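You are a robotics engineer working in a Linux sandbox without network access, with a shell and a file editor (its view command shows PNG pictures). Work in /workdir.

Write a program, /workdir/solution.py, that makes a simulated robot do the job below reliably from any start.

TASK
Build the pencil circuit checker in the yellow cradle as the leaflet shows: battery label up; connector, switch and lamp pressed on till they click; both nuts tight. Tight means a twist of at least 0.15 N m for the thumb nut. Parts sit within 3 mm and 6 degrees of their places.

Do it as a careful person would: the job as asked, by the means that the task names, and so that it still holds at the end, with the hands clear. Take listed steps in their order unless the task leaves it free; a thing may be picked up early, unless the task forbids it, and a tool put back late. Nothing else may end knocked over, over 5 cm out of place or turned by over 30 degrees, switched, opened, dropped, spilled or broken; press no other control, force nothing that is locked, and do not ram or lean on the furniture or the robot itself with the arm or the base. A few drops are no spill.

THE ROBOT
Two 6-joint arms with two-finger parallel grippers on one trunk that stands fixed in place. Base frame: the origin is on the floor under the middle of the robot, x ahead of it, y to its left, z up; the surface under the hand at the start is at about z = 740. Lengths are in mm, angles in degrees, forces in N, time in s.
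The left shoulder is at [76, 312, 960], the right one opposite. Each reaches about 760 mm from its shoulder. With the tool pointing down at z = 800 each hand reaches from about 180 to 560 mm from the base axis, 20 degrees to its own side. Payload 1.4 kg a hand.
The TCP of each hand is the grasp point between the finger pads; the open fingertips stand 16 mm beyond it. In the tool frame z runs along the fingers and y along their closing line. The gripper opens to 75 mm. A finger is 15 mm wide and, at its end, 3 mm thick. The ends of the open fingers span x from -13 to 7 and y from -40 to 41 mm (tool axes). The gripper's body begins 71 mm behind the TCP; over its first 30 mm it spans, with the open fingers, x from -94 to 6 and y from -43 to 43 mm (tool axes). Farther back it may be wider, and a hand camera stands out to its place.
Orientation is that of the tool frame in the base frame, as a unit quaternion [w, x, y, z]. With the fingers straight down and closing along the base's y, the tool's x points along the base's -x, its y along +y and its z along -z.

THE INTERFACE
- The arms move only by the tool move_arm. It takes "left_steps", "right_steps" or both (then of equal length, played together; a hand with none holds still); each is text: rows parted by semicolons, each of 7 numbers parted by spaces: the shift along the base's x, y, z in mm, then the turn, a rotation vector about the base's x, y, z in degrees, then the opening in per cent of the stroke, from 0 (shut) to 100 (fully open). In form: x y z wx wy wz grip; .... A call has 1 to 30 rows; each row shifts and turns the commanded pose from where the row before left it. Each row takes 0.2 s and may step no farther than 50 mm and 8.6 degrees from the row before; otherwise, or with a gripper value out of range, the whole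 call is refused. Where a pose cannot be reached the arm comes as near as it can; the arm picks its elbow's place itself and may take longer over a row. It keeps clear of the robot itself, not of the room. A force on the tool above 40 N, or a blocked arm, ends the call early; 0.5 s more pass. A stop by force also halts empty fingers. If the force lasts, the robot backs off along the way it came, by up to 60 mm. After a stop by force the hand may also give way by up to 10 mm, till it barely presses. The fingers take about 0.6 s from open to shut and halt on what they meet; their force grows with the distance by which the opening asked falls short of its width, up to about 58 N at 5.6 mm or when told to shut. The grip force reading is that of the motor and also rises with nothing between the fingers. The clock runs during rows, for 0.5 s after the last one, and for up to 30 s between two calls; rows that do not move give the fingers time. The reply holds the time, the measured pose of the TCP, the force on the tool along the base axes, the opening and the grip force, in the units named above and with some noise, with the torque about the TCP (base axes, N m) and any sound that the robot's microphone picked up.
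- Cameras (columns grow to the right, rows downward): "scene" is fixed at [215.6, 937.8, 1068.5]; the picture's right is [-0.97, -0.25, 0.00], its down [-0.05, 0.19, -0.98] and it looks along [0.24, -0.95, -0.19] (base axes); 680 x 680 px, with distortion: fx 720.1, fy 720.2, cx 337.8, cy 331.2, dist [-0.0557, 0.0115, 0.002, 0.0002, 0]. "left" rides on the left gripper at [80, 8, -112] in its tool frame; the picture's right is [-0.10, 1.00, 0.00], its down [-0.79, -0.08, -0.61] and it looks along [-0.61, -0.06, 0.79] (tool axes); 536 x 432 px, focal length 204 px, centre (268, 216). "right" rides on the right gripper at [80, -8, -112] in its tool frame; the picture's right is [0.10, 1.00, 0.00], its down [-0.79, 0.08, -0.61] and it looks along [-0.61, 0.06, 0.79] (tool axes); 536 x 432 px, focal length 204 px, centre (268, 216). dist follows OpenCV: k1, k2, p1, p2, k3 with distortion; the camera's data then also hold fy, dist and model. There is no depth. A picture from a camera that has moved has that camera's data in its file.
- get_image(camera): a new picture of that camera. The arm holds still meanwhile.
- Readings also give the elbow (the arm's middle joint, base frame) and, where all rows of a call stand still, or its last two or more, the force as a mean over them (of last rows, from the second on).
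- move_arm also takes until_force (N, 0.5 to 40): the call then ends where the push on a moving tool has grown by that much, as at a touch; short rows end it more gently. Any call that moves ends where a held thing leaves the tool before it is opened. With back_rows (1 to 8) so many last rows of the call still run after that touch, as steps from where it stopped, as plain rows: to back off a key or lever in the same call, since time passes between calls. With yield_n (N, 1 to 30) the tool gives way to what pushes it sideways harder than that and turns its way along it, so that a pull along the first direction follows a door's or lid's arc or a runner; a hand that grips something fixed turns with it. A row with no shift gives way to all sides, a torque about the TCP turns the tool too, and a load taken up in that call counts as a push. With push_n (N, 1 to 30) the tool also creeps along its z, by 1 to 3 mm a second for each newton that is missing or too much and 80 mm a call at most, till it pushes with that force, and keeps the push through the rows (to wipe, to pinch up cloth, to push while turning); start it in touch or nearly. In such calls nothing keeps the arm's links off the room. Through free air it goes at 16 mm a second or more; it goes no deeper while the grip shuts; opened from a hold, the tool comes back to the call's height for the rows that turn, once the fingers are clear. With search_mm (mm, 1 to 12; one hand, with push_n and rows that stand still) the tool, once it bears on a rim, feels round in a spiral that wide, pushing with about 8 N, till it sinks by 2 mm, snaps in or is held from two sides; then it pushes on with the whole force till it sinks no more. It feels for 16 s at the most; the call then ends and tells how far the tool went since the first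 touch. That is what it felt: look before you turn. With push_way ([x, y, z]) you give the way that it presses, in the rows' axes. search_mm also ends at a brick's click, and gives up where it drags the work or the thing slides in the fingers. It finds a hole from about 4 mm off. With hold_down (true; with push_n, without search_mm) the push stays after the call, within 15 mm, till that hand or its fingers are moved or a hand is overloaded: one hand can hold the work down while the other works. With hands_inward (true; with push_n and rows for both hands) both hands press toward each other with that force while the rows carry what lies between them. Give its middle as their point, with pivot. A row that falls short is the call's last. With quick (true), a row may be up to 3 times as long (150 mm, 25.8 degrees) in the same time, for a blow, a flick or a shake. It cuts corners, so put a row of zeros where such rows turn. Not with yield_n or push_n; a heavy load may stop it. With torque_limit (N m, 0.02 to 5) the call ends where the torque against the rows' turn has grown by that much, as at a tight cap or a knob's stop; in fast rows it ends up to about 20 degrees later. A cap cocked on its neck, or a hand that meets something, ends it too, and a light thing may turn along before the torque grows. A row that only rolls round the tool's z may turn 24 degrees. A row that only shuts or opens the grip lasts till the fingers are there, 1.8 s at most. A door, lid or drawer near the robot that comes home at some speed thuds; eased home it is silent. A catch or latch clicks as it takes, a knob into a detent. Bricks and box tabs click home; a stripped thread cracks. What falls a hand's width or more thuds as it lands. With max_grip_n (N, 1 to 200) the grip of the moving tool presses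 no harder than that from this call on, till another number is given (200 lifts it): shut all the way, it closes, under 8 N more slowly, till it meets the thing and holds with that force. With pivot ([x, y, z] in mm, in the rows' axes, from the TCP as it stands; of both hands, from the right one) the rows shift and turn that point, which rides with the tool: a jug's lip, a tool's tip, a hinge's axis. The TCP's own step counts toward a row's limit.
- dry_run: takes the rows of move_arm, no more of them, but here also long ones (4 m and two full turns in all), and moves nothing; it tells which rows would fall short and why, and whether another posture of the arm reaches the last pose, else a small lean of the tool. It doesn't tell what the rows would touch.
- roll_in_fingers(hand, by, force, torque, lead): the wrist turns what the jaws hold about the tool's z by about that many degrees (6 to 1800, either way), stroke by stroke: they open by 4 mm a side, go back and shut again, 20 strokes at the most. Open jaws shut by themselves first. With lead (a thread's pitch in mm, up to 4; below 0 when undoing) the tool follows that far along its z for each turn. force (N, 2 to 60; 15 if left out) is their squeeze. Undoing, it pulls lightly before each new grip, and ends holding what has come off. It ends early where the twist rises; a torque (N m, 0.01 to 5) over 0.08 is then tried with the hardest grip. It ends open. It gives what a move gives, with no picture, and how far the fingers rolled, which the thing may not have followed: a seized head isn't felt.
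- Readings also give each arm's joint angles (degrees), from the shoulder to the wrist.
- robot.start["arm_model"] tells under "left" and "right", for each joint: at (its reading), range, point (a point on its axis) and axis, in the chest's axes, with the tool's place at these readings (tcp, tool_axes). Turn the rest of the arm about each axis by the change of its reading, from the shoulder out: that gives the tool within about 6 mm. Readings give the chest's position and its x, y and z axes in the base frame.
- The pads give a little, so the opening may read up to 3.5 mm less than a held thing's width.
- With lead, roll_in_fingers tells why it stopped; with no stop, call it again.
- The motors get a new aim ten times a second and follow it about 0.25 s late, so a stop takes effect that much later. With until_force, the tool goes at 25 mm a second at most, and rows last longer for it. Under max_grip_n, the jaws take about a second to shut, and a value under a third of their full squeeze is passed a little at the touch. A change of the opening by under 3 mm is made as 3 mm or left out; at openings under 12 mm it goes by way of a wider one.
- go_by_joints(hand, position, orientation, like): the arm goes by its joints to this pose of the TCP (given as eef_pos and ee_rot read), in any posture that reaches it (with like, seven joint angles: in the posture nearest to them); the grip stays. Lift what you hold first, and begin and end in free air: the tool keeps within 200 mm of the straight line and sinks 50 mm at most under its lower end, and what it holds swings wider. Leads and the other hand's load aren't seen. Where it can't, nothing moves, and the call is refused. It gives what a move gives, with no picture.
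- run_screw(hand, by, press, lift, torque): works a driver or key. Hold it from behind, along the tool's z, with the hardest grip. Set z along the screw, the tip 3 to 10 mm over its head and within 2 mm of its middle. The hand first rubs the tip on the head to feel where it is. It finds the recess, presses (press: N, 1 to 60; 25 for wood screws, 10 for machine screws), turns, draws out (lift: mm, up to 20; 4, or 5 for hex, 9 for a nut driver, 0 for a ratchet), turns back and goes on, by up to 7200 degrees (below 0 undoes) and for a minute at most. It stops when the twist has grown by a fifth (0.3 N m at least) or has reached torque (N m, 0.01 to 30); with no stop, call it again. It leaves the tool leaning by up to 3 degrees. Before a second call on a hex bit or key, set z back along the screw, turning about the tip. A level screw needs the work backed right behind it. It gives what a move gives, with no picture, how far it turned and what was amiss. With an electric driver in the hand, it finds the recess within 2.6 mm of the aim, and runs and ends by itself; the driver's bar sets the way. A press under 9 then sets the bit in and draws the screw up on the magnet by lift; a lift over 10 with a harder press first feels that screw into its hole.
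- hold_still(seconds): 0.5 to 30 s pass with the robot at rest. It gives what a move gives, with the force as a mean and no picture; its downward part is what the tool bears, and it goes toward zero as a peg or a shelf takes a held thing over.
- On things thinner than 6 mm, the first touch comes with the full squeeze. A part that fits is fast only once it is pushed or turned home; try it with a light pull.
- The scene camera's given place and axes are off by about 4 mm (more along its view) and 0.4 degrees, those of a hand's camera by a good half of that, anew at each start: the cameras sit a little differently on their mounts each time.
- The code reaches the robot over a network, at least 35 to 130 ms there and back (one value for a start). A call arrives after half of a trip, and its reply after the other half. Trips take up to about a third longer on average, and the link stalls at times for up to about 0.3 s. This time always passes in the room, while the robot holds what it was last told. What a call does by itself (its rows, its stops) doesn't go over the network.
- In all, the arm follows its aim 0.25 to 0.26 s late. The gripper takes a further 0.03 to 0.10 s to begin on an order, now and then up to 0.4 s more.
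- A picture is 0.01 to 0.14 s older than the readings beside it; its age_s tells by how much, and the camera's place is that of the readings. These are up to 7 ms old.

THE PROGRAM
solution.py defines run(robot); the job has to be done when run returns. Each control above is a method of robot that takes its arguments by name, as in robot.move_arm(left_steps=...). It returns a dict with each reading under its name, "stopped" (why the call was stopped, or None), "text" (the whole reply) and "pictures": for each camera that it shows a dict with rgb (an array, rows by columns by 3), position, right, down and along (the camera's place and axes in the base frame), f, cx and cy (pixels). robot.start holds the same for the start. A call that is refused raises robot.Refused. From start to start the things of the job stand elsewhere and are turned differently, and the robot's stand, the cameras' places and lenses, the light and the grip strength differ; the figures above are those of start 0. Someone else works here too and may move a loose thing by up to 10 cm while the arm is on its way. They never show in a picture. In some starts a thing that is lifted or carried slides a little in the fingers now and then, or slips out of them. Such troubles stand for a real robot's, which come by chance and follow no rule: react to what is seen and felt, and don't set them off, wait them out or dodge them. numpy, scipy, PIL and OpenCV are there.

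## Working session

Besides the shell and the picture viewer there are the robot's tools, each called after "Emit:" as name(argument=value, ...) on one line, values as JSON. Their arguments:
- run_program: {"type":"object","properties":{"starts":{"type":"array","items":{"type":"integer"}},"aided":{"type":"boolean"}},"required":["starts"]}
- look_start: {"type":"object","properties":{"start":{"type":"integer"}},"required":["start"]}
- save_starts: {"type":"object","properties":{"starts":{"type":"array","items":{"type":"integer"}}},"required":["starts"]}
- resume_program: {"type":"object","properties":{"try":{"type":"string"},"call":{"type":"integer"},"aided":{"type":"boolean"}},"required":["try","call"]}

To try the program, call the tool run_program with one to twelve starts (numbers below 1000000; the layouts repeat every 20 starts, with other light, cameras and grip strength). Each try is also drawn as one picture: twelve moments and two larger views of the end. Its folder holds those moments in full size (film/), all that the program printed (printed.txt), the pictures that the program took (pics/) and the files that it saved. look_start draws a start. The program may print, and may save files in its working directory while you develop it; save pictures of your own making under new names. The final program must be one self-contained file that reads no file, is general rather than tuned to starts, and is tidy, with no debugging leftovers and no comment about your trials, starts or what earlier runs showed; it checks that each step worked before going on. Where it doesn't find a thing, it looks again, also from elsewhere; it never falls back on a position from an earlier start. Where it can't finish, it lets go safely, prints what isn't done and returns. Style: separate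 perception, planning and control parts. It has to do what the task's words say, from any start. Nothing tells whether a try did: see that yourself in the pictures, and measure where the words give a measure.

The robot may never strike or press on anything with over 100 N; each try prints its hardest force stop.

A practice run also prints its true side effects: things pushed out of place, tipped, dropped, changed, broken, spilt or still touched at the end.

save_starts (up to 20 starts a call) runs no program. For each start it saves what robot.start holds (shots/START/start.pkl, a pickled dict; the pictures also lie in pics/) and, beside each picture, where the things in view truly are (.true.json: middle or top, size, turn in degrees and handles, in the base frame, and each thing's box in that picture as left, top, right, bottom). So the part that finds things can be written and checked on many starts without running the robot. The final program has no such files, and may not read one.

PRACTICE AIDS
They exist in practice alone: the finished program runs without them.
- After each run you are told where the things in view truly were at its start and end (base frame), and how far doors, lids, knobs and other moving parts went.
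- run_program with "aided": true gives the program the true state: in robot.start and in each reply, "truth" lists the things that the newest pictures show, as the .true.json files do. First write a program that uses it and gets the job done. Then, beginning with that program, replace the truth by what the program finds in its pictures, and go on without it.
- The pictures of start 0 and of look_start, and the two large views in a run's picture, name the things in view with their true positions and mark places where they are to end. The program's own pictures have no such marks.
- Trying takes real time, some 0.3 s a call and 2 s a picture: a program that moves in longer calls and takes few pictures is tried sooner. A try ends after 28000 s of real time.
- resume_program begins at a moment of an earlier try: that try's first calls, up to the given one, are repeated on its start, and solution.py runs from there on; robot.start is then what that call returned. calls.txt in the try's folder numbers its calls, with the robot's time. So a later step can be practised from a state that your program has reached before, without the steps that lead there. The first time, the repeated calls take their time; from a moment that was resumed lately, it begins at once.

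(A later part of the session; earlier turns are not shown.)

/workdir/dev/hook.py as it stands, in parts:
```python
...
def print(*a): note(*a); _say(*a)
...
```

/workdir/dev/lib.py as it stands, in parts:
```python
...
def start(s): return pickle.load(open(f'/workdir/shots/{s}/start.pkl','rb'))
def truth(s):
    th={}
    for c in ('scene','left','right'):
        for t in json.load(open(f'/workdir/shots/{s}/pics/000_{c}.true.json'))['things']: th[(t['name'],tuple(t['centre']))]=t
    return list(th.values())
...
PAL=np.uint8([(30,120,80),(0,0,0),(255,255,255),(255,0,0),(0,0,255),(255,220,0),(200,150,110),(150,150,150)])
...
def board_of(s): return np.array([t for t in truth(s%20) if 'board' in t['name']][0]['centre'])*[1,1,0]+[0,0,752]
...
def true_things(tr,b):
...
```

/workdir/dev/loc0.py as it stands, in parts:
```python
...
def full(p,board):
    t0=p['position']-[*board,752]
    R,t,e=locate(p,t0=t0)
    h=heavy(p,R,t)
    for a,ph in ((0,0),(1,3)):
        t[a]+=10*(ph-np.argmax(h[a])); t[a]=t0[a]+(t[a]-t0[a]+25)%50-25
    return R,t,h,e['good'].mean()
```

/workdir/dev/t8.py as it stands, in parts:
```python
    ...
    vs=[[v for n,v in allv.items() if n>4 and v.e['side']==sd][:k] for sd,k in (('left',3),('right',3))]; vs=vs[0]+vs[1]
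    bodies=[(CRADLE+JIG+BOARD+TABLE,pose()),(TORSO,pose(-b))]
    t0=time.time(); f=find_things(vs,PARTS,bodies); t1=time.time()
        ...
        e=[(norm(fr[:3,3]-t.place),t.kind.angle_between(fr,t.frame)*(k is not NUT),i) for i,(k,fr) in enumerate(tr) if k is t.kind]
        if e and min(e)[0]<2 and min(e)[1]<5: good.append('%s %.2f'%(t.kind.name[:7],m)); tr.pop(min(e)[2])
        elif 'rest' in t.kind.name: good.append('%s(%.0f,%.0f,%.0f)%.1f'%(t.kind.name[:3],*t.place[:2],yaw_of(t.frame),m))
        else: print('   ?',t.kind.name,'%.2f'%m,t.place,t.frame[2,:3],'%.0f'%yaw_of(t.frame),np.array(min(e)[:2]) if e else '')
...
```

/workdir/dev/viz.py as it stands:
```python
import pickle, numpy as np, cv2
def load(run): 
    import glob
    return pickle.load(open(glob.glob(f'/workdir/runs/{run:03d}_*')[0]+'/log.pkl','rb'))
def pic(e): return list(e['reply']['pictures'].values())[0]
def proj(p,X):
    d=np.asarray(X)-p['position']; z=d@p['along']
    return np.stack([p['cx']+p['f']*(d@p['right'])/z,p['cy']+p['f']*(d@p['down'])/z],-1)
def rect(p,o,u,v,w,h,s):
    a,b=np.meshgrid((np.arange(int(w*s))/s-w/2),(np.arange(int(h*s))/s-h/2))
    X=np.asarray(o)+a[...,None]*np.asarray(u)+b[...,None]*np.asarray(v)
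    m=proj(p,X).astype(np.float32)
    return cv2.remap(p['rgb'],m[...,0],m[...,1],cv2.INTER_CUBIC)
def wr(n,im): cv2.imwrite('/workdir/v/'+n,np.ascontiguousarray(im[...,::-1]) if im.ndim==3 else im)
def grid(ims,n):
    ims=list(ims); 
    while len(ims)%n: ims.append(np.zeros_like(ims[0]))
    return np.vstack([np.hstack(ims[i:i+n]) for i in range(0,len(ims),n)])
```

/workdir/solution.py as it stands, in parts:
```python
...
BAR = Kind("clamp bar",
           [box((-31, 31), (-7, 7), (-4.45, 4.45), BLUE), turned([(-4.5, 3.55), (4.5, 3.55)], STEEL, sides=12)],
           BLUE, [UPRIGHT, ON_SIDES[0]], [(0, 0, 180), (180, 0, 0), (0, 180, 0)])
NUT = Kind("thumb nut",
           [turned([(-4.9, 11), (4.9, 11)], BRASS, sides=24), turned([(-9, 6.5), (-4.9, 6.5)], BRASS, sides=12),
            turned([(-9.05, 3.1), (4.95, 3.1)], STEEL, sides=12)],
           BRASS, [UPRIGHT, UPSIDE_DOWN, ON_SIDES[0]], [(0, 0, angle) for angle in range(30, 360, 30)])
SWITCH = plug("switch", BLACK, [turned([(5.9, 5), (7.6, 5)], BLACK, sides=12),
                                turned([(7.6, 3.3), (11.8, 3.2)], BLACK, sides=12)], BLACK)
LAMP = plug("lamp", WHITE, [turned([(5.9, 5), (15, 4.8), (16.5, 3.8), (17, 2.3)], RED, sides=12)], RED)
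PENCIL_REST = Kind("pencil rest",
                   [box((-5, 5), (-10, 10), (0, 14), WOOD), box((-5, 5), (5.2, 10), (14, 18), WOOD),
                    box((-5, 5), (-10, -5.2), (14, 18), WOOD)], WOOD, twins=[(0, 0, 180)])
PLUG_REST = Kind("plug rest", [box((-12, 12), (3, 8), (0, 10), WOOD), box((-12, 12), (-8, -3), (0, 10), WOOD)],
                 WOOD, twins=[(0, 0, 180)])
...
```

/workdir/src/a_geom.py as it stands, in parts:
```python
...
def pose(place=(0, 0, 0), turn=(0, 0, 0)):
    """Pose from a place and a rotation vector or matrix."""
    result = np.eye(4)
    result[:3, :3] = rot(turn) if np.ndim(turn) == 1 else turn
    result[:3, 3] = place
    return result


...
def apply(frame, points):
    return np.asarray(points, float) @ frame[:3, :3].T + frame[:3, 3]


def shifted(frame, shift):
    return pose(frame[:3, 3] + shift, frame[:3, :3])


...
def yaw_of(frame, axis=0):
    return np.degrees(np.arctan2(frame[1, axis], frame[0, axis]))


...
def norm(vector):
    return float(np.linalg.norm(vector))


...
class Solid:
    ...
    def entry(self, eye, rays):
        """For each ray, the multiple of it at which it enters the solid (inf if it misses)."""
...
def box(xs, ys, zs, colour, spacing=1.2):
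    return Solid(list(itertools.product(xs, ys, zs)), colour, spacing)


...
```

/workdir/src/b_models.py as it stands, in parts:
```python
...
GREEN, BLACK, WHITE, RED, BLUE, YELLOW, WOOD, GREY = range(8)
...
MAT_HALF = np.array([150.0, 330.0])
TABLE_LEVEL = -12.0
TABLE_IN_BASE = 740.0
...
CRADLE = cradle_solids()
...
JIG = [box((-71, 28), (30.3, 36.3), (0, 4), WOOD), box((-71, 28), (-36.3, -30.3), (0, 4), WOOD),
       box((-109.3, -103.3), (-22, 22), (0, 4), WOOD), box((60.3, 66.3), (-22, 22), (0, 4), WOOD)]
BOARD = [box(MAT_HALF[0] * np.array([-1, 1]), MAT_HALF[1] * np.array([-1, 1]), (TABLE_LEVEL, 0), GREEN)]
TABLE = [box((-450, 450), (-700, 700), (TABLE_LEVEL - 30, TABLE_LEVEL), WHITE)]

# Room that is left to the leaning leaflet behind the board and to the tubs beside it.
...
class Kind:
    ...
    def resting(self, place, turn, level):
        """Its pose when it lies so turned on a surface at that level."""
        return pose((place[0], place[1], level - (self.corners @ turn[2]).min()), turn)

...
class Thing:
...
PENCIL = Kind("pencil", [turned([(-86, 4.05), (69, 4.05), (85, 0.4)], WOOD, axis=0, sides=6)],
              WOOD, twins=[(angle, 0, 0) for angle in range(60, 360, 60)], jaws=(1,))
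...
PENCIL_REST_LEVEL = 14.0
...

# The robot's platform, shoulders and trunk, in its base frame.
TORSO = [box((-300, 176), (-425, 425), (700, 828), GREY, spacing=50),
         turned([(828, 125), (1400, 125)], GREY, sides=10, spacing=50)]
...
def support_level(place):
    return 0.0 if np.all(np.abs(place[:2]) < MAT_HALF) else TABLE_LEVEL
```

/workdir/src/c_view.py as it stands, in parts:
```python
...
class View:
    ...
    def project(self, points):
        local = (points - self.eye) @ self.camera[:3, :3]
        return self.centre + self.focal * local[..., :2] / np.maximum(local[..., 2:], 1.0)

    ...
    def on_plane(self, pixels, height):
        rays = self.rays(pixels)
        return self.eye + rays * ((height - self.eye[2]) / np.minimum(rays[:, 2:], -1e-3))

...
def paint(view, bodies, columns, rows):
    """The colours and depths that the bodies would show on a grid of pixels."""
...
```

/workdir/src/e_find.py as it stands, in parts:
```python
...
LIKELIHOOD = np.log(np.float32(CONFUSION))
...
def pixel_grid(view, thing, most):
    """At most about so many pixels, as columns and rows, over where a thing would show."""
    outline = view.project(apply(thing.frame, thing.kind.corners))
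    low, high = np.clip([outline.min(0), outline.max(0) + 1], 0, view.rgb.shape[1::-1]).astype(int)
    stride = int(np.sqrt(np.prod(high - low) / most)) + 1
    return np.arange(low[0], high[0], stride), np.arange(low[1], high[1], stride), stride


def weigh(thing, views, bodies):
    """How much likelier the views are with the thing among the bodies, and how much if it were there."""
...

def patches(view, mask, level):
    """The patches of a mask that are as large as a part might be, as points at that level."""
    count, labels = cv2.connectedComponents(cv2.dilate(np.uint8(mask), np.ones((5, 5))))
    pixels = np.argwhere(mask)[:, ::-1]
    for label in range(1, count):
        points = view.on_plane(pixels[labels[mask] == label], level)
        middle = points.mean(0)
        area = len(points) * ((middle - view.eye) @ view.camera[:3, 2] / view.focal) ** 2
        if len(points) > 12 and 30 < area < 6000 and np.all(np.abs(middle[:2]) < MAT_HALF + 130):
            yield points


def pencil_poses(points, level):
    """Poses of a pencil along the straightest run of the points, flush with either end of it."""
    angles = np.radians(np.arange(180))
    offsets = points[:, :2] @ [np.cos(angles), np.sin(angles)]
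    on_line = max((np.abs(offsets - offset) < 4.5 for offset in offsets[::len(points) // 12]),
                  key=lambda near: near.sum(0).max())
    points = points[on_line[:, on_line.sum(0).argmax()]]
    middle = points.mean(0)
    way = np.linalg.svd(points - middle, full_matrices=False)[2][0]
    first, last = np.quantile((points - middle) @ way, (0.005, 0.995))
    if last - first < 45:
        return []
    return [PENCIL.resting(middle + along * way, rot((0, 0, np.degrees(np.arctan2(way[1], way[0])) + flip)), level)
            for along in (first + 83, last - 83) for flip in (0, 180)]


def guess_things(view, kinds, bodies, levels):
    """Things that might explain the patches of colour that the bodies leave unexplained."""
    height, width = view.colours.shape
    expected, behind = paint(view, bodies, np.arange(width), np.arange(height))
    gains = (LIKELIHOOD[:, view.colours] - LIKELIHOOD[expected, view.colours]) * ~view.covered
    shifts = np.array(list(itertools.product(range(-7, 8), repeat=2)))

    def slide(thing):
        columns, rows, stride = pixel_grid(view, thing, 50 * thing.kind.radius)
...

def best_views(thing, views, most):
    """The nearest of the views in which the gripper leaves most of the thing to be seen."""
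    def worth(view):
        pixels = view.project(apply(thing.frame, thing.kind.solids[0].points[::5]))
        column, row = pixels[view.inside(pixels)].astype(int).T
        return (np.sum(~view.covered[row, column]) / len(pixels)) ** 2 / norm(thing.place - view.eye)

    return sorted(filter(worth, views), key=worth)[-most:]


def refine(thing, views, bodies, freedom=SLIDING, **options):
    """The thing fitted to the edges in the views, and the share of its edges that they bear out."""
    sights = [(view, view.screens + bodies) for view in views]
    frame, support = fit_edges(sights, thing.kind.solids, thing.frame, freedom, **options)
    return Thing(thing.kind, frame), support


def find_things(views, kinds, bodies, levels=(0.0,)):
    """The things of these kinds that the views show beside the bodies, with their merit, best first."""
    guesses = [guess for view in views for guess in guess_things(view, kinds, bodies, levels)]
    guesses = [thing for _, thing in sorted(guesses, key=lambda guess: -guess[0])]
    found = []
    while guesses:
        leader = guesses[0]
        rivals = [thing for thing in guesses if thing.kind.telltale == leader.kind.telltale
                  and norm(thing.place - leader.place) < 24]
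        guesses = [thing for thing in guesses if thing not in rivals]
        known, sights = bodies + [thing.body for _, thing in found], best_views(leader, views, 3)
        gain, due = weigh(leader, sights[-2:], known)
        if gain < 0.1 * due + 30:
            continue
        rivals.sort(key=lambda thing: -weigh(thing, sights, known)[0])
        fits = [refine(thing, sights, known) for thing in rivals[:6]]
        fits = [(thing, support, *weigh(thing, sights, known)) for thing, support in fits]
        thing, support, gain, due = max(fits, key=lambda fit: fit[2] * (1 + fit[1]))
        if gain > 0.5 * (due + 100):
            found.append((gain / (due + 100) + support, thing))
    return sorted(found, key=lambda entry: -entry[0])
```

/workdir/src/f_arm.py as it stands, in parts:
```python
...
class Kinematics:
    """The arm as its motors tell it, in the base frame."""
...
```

View /workdir/v/a.png

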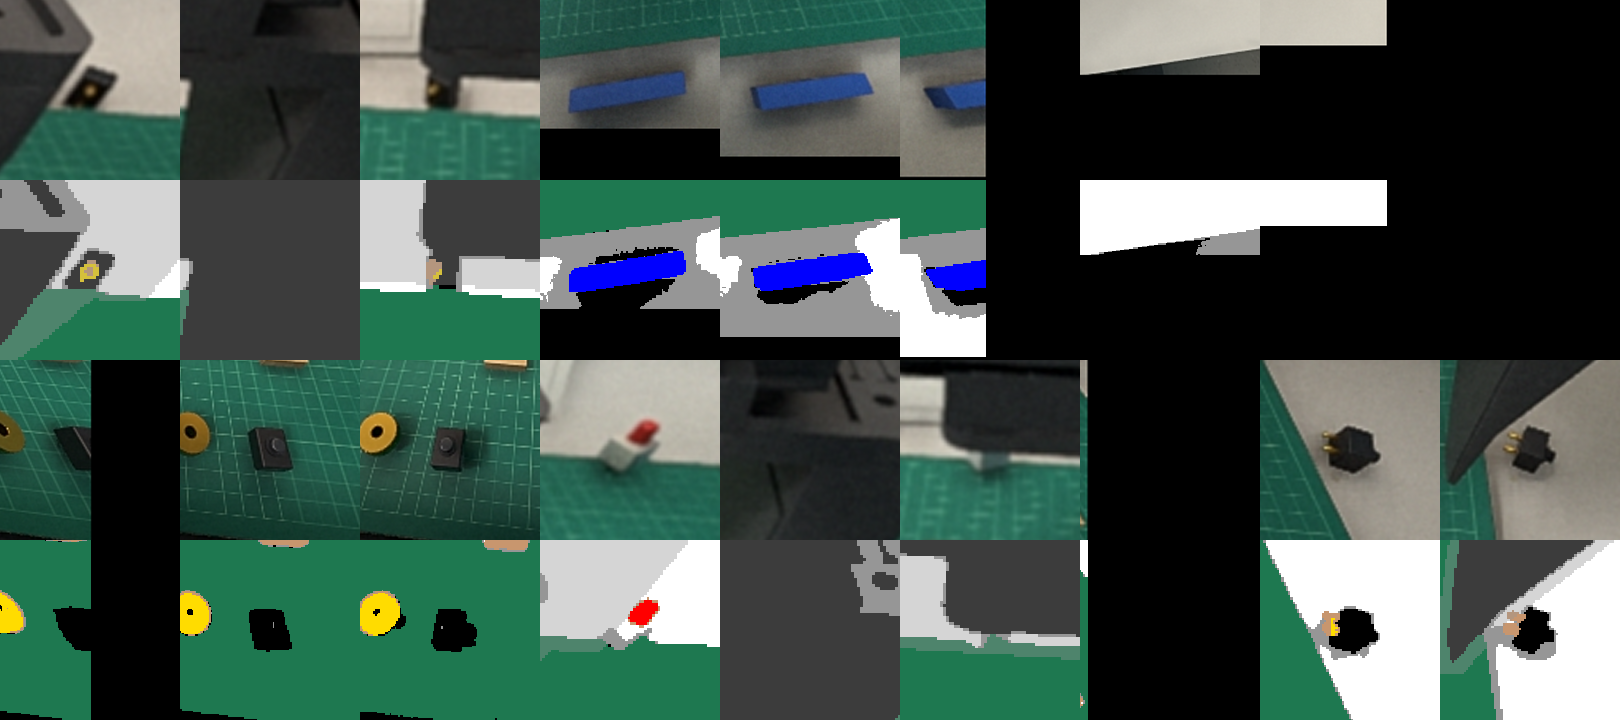

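```bash
cd /workdir && python3 - <<'E'
s=open('src/e_find.py').read()
a=s.index("def patches("); b=s.index("def pencil_poses")
s=s[:a]+'''def patches(view, mask, level, size):
    """The patches of a mask that may be a thing of that radius, as points at that level."""
    count, labels = cv2.connectedComponents(cv2.dilate(np.uint8(mask), np.ones((5, 5))))
    pixels = np.argwhere(mask)[:, ::-1]
    for label in range(1, count):
        points = view.on_plane(pixels[labels[mask] == label], level)
        middle = points.mean(0)
        area = len(points) * ((middle - view.eye) @ view.camera[:3, 2] / view.focal) ** 2
        if len(points) > 12 and 2 * size < area < 120 * size and np.all(np.abs(middle[:2]) < MAT_HALF + 110):
            yield points


'''+s[b:]
a=s.index("def guess_things("); b=s.index("def best_views")
s=s[:a]+'''def lying_poses(kind, view, points, level):
    """The poses in which a thing at rest would show its telltale colour at the points."""
    if kind is PENCIL:
        return pencil_poses(points, level)
    pixel = view.project(points).mean(0, keepdims=True)
    floors = {support_level(points.mean(0) * scale) + level for scale in (0.92, 1.12)}
    frames = [kind.resting((0, 0), turn, floor) for turn in kind.lies for floor in floors]
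    marks = [apply(frame, kind.mark) for frame in frames]
    return [shifted(frame, view.on_plane(pixel, mark[2])[0] - mark) for frame, mark in zip(frames, marks)]


def guess_things(view, kinds, bodies, levels):
    """For each patch of colour that the bodies leave unexplained, a rating and what it might be."""
    height, width = view.colours.shape
    expected, behind = paint(view, bodies, np.arange(width), np.arange(height))
    gains = (LIKELIHOOD[:, view.colours] - LIKELIHOOD[expected, view.colours]) * ~view.covered
    gains = np.ascontiguousarray(np.pad(gains, ((0, 0), (0, 40), (0, 40))))

    def slide(thing):
        columns, rows, stride = pixel_grid(view, thing, 50 * thing.kind.radius)
        colours, depths = paint(view, [thing.body], columns, rows)
        row, column = np.nonzero(depths < behind[np.ix_(rows, columns)] + 15)
        cells = np.ravel_multi_index((colours[row, column], rows[row], columns[column]), gains.shape)
        shift = np.zeros(2, int)
        for steps in (range(-9, 10, 3), range(-2, 3)):
            shifts = shift + np.array(list(itertools.product(steps, steps)))
            gain = gains.take(cells[:, None] + shifts @ (1, gains.shape[2]), mode="wrap").sum(0)
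            shift = shifts[gain.argmax()]
        place = view.on_plane(view.project(thing.place)[None] + shift, thing.place[2])[0]
        return gain.max() * stride ** 2, Thing(thing.kind, pose(place, thing.frame[:3, :3]))

    guesses = []
    for kind in kinds:
        known = cv2.dilate(np.uint8((expected == kind.telltale) | (expected == GREY)), np.ones((3, 3))) > 0
        mask = np.uint8((view.colours == kind.telltale) & ~known & ~view.covered)
        mask = cv2.morphologyEx(mask, cv2.MORPH_OPEN, np.ones((3, 3))) > 0
        for level in sorted({*levels, PENCIL_REST_LEVEL} if kind is PENCIL else levels):
            for points in patches(view, mask, level + (4 if kind is PENCIL else 8), kind.radius):
                tried = [slide(Thing(kind, frame)) for frame in lying_poses(kind, view, points, level)]
                tried.sort(key=lambda guess: -guess[0])
                if tried and tried[0][0] > 60:
                    guesses.append((tried[0][0], [thing for gain, thing in tried[:10] if gain > 0.85 * tried[0][0]]))
    return guesses


'''+s[b:]
a=s.index("def find_things(")
s=s[:a]+'''def find_things(views, kinds, bodies, levels=(0.0,)):
    """The things of these kinds that the views show beside the bodies, with their merit, best first."""
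    guesses = [guess for view in views for guess in guess_things(view, kinds, bodies, levels)]
    guesses = [things for _, things in sorted(guesses, key=lambda guess: -guess[0])]
    found = []
    while guesses:
        leader = guesses[0][0]
        known, sights = bodies + [thing.body for _, thing in found], best_views(leader, views, 3)
        gain, due = weigh(leader, sights, known)
        if gain < 0.2 * due + 30:
            del guesses[0]
            continue
        rivals = [thing for things in guesses for thing in things
                  if thing.kind.telltale == leader.kind.telltale and norm(things[0].place - leader.place) < 24]
        guesses = [things for things in guesses if things[0] not in rivals]
        rivals.sort(key=lambda thing: -weigh(thing, sights, known)[0])
        fits = [refine(thing, sights[-2:], known) for thing in rivals[:5]]
        fits = [(thing, support, *weigh(thing, sights, known)) for thing, support in fits]
        thing, support, gain, due = max(fits, key=lambda fit: fit[2] * (1 + fit[1]))
        astray = np.clip((np.abs(thing.place[:2]) - MAT_HALF).max() / 150, 0, 0.3)
        if gain > 0.5 * (due + 100):
            found.append((min(gain / (due + 100), 1.0) + support - astray, thing))
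    return sorted(found, key=lambda entry: -entry[0])

'''
open('src/e_find.py','w').write(s)
s=open('src/b_models.py').read()
s=s.replace("TABLE = [box((-450, 450), (-700, 700), (TABLE_LEVEL - 30, TABLE_LEVEL), WHITE)]\n","")
s=s.replace("# The robot's platform, shoulders and trunk, in its base frame.\n","# The table and the robot's platform, trunk and shoulders, in the robot's base frame.\nTABLE = [box((208, 1000), (-750, 750), (700, TABLE_IN_BASE), WHITE, spacing=50)]\n")
open('src/b_models.py','w').write(s)
s=open('dev/t8.py').read()
s=s.replace("[(CRADLE+JIG+BOARD+TABLE,pose()),(TORSO,pose(-b))]","[(CRADLE+JIG+BOARD,pose()),(TABLE+TORSO,pose(-b))]").replace("min(e)[0]<2 ","min(e)[0]<2.5 ").replace("elif 'rest' in t.kind.name: good.append('%s(%.0f,%.0f,%.0f)%.1f'%(t.kind.name[:3],*t.place[:2],yaw_of(t.frame),m))","elif 'rest' in t.kind.name: good+=[t.kind.name[:2]+'%.1f'%m]*(support_level(t.place)==0)")
open('dev/t8.py','w').write(s)
E
export OMP_NUM_THREADS=1; (python3 dev/t8.py 0 > /tmp/o0 2>&1 & python3 dev/t8.py 1 > /tmp/o1 2>&1; wait); cat /tmp/o0 /tmp/o1; python3 - <<'E'
exec(open('/workdir/dev/lib.py').read())
k=Kinematics(start(0),'left'); print(k.limits.T, k.points.T, k.axes.T)
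E
```

```text
start 3 time 15.5 6.1
   ? connector 0.85 [ 176.69 -263.3    -4.95] [ 0.  0. -1.] 26 
   ? pencil 0.80 [-33.5  395.75   3.51] [0. 0. 1.] -167 
   ? pencil 0.52 [ -9.88 398.31   3.51] [0. 0. 1.] -159 
   thumb n 1.65, thumb n 1.59, clamp b 1.58, pencil 1.57, pencil 1.52, lamp 1.51, clamp b 1.38, connect 1.29, pl1.6, pl1.5, pe1.5, pe1.5, pe1.5, pe1.3
   missed [('battery', array([ 47.6, 255. ,   8.7])), ('battery', array([-13.39, 221.17,   8.7 ]))]
start 29 time 13.4 5.5
   ? clamp bar 1.35 [-168.42   39.1    -5.  ] [0. 1. 0.] 91 
   ? pencil 0.82 [-18.36 395.91   3.51] [0. 0. 1.] 18 
   lamp 1.74, thumb n 1.72, clamp b 1.61, switch 1.61, pencil 1.59, thumb n 1.59, pencil 1.50, battery 1.44, connect 1.25, pl1.7, pl1.6, pe1.6, pe1.6, pe1.5, pe1.5
   missed []
start 35 time 12.7 5.0
   ? switch 1.32 [   3.8  -356.6    -4.15] [0. 1. 0.] -20 
   ? connector 1.21 [-218.88  -14.89   -4.95] [ 0.  0. -1.] -0 
   ? lamp 0.83 [138.26 418.15   2.  ] [0. 0. 1.] 61 
   ? pencil 0.77 [-22.78 393.95   3.51] [0. 0. 1.] 16 
   ? pencil 0.61 [-30.4  377.53  17.51] [0. 0. 1.] 16 
   thumb n 1.80, clamp b 1.71, thumb n 1.66, pencil 1.65, pencil 1.63, lamp 1.62, battery 1.55, clamp b 1.34, connect 1.31, pl1.7, pe1.6, pl1.6, pe1.6, pe1.6, pe1.5
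   missed []
start 20 time 15.0 5.6
   ? pencil 0.86 [-25.85 393.64   3.51] [0. 0. 1.] -159 
   pencil 1.71, clamp b 1.63, pencil 1.60, thumb n 1.59, battery 1.55, clamp b 1.54, lamp 1.52, connect 1.43, switch 1.37, thumb n 1.29, pl1.6, pe1.6, pe1.6, pe1.5, pl1.5, pe1.5
   missed []
start 33 time 15.2 5.7
   ? thumb nut 0.85 [ -48.01 -246.15   11.  ] [0. 1. 0.] -90 
   ? pencil 0.54 [-23.35 394.9    3.51] [0. 0. 1.] -159 
   ? pencil 0.51 [-26.33 376.52  17.51] [0. 0. 1.] -161 
   thumb n 1.82, thumb n 1.73, lamp 1.67, pencil 1.64, pencil 1.63, clamp b 1.59, battery 1.55, switch 1.54, clamp b 1.40, connect 1.36, pl1.6, pe1.6, pl1.6, pe1.6, pe1.6, pe1.5
   missed []
start 48 time 16.1 5.6
   ? lamp 0.96 [ 155.34 -279.62    2.  ] [0. 0. 1.] 120 [26.24  0.24]
   ? pencil 0.82 [-27.06 394.55   3.51] [0. 0. 1.] -162 
   thumb n 1.63, pencil 1.59, clamp b 1.54, clamp b 1.52, pencil 1.52, battery 1.50, thumb n 1.37, switch 1.31, connect 1.31, pl1.5, pe1.5, pe1.5, pe1.4, pl1.4, pe0.9
   missed [('lamp', array([ 138., -264.,   14.]))]
[[-148.  -88.    2.  -88.    2. -118.]
 [ 173.  118.  175.   88.  178.  118.]] [[  60.1    80.14   80.16   20.16   20.16   20.16]
 [ 299.9   299.9   299.9   299.9   299.9   299.9 ]
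 [ 919.2   960.1  1224.05 1469.02 1543.04 1543.04]] [[ 0. -0. -0. -0. -1. -0.]
 [ 0.  1.  1.  1. -0.  1.]
 [-1.  0. -0.  0.  0. -0.]]
```

```bash
cd /workdir && python3 - <<'E'
exec(open('dev/lib.py').read())
im=np.full((460*2,860*2,3),255,np.uint8)
P=lambda p:np.int32(np.c_[430-p[:,1],230-p[:,0]]*2)
def draw(sol,fr,c):
    for s in sol: cv2.polylines(im,[cv2.convexHull(P(apply(fr,s.corners)))],True,c,1,cv2.LINE_AA)
draw(CRADLE+JIG+BOARD,pose(),(0,150,0))
for y in (23,-23): draw(PENCIL.solids,pose((30,y,0)),(255,0,255))
for x in (-55,45):
    for y in (125,175): draw(PENCIL_REST.solids[:1],pose((x,y,0)),(0,150,0))
    draw(PLUG_REST.solids,pose((x+10,-250,0),(0,0,90)),(0,150,0))
for s in range(20):
    b=board_of(s)
    for k,f in true_things(truth(s),b):
        draw(k.solids[:1],f,tuple(int(x*.8) for x in PAL[k.telltale]))
        if k in (BAR,NUT,SWITCH,LAMP): cv2.putText(im,str(s),tuple(map(int,P(f[None,:3,3])[0]+[-7,4])),0,.4,(0,0,0),1)
wr('a.png',im); print({s:tuple(map(int,board_of(s)[:2])) for s in range(20)})
E
```

```text
{0: (525, 55), 1: (425, -45), 2: (475, 5), 3: (475, -95), 4: (425, -95), 5: (375, 5), 6: (425, 5), 7: (425, -45), 8: (375, -45), 9: (375, 5), 10: (375, 105), 11: (425, -45), 12: (325, 55), 13: (325, 55), 14: (475, 5), 15: (425, -45), 16: (375, -95), 17: (375, -45), 18: (425, 5), 19: (375, -45)}
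```

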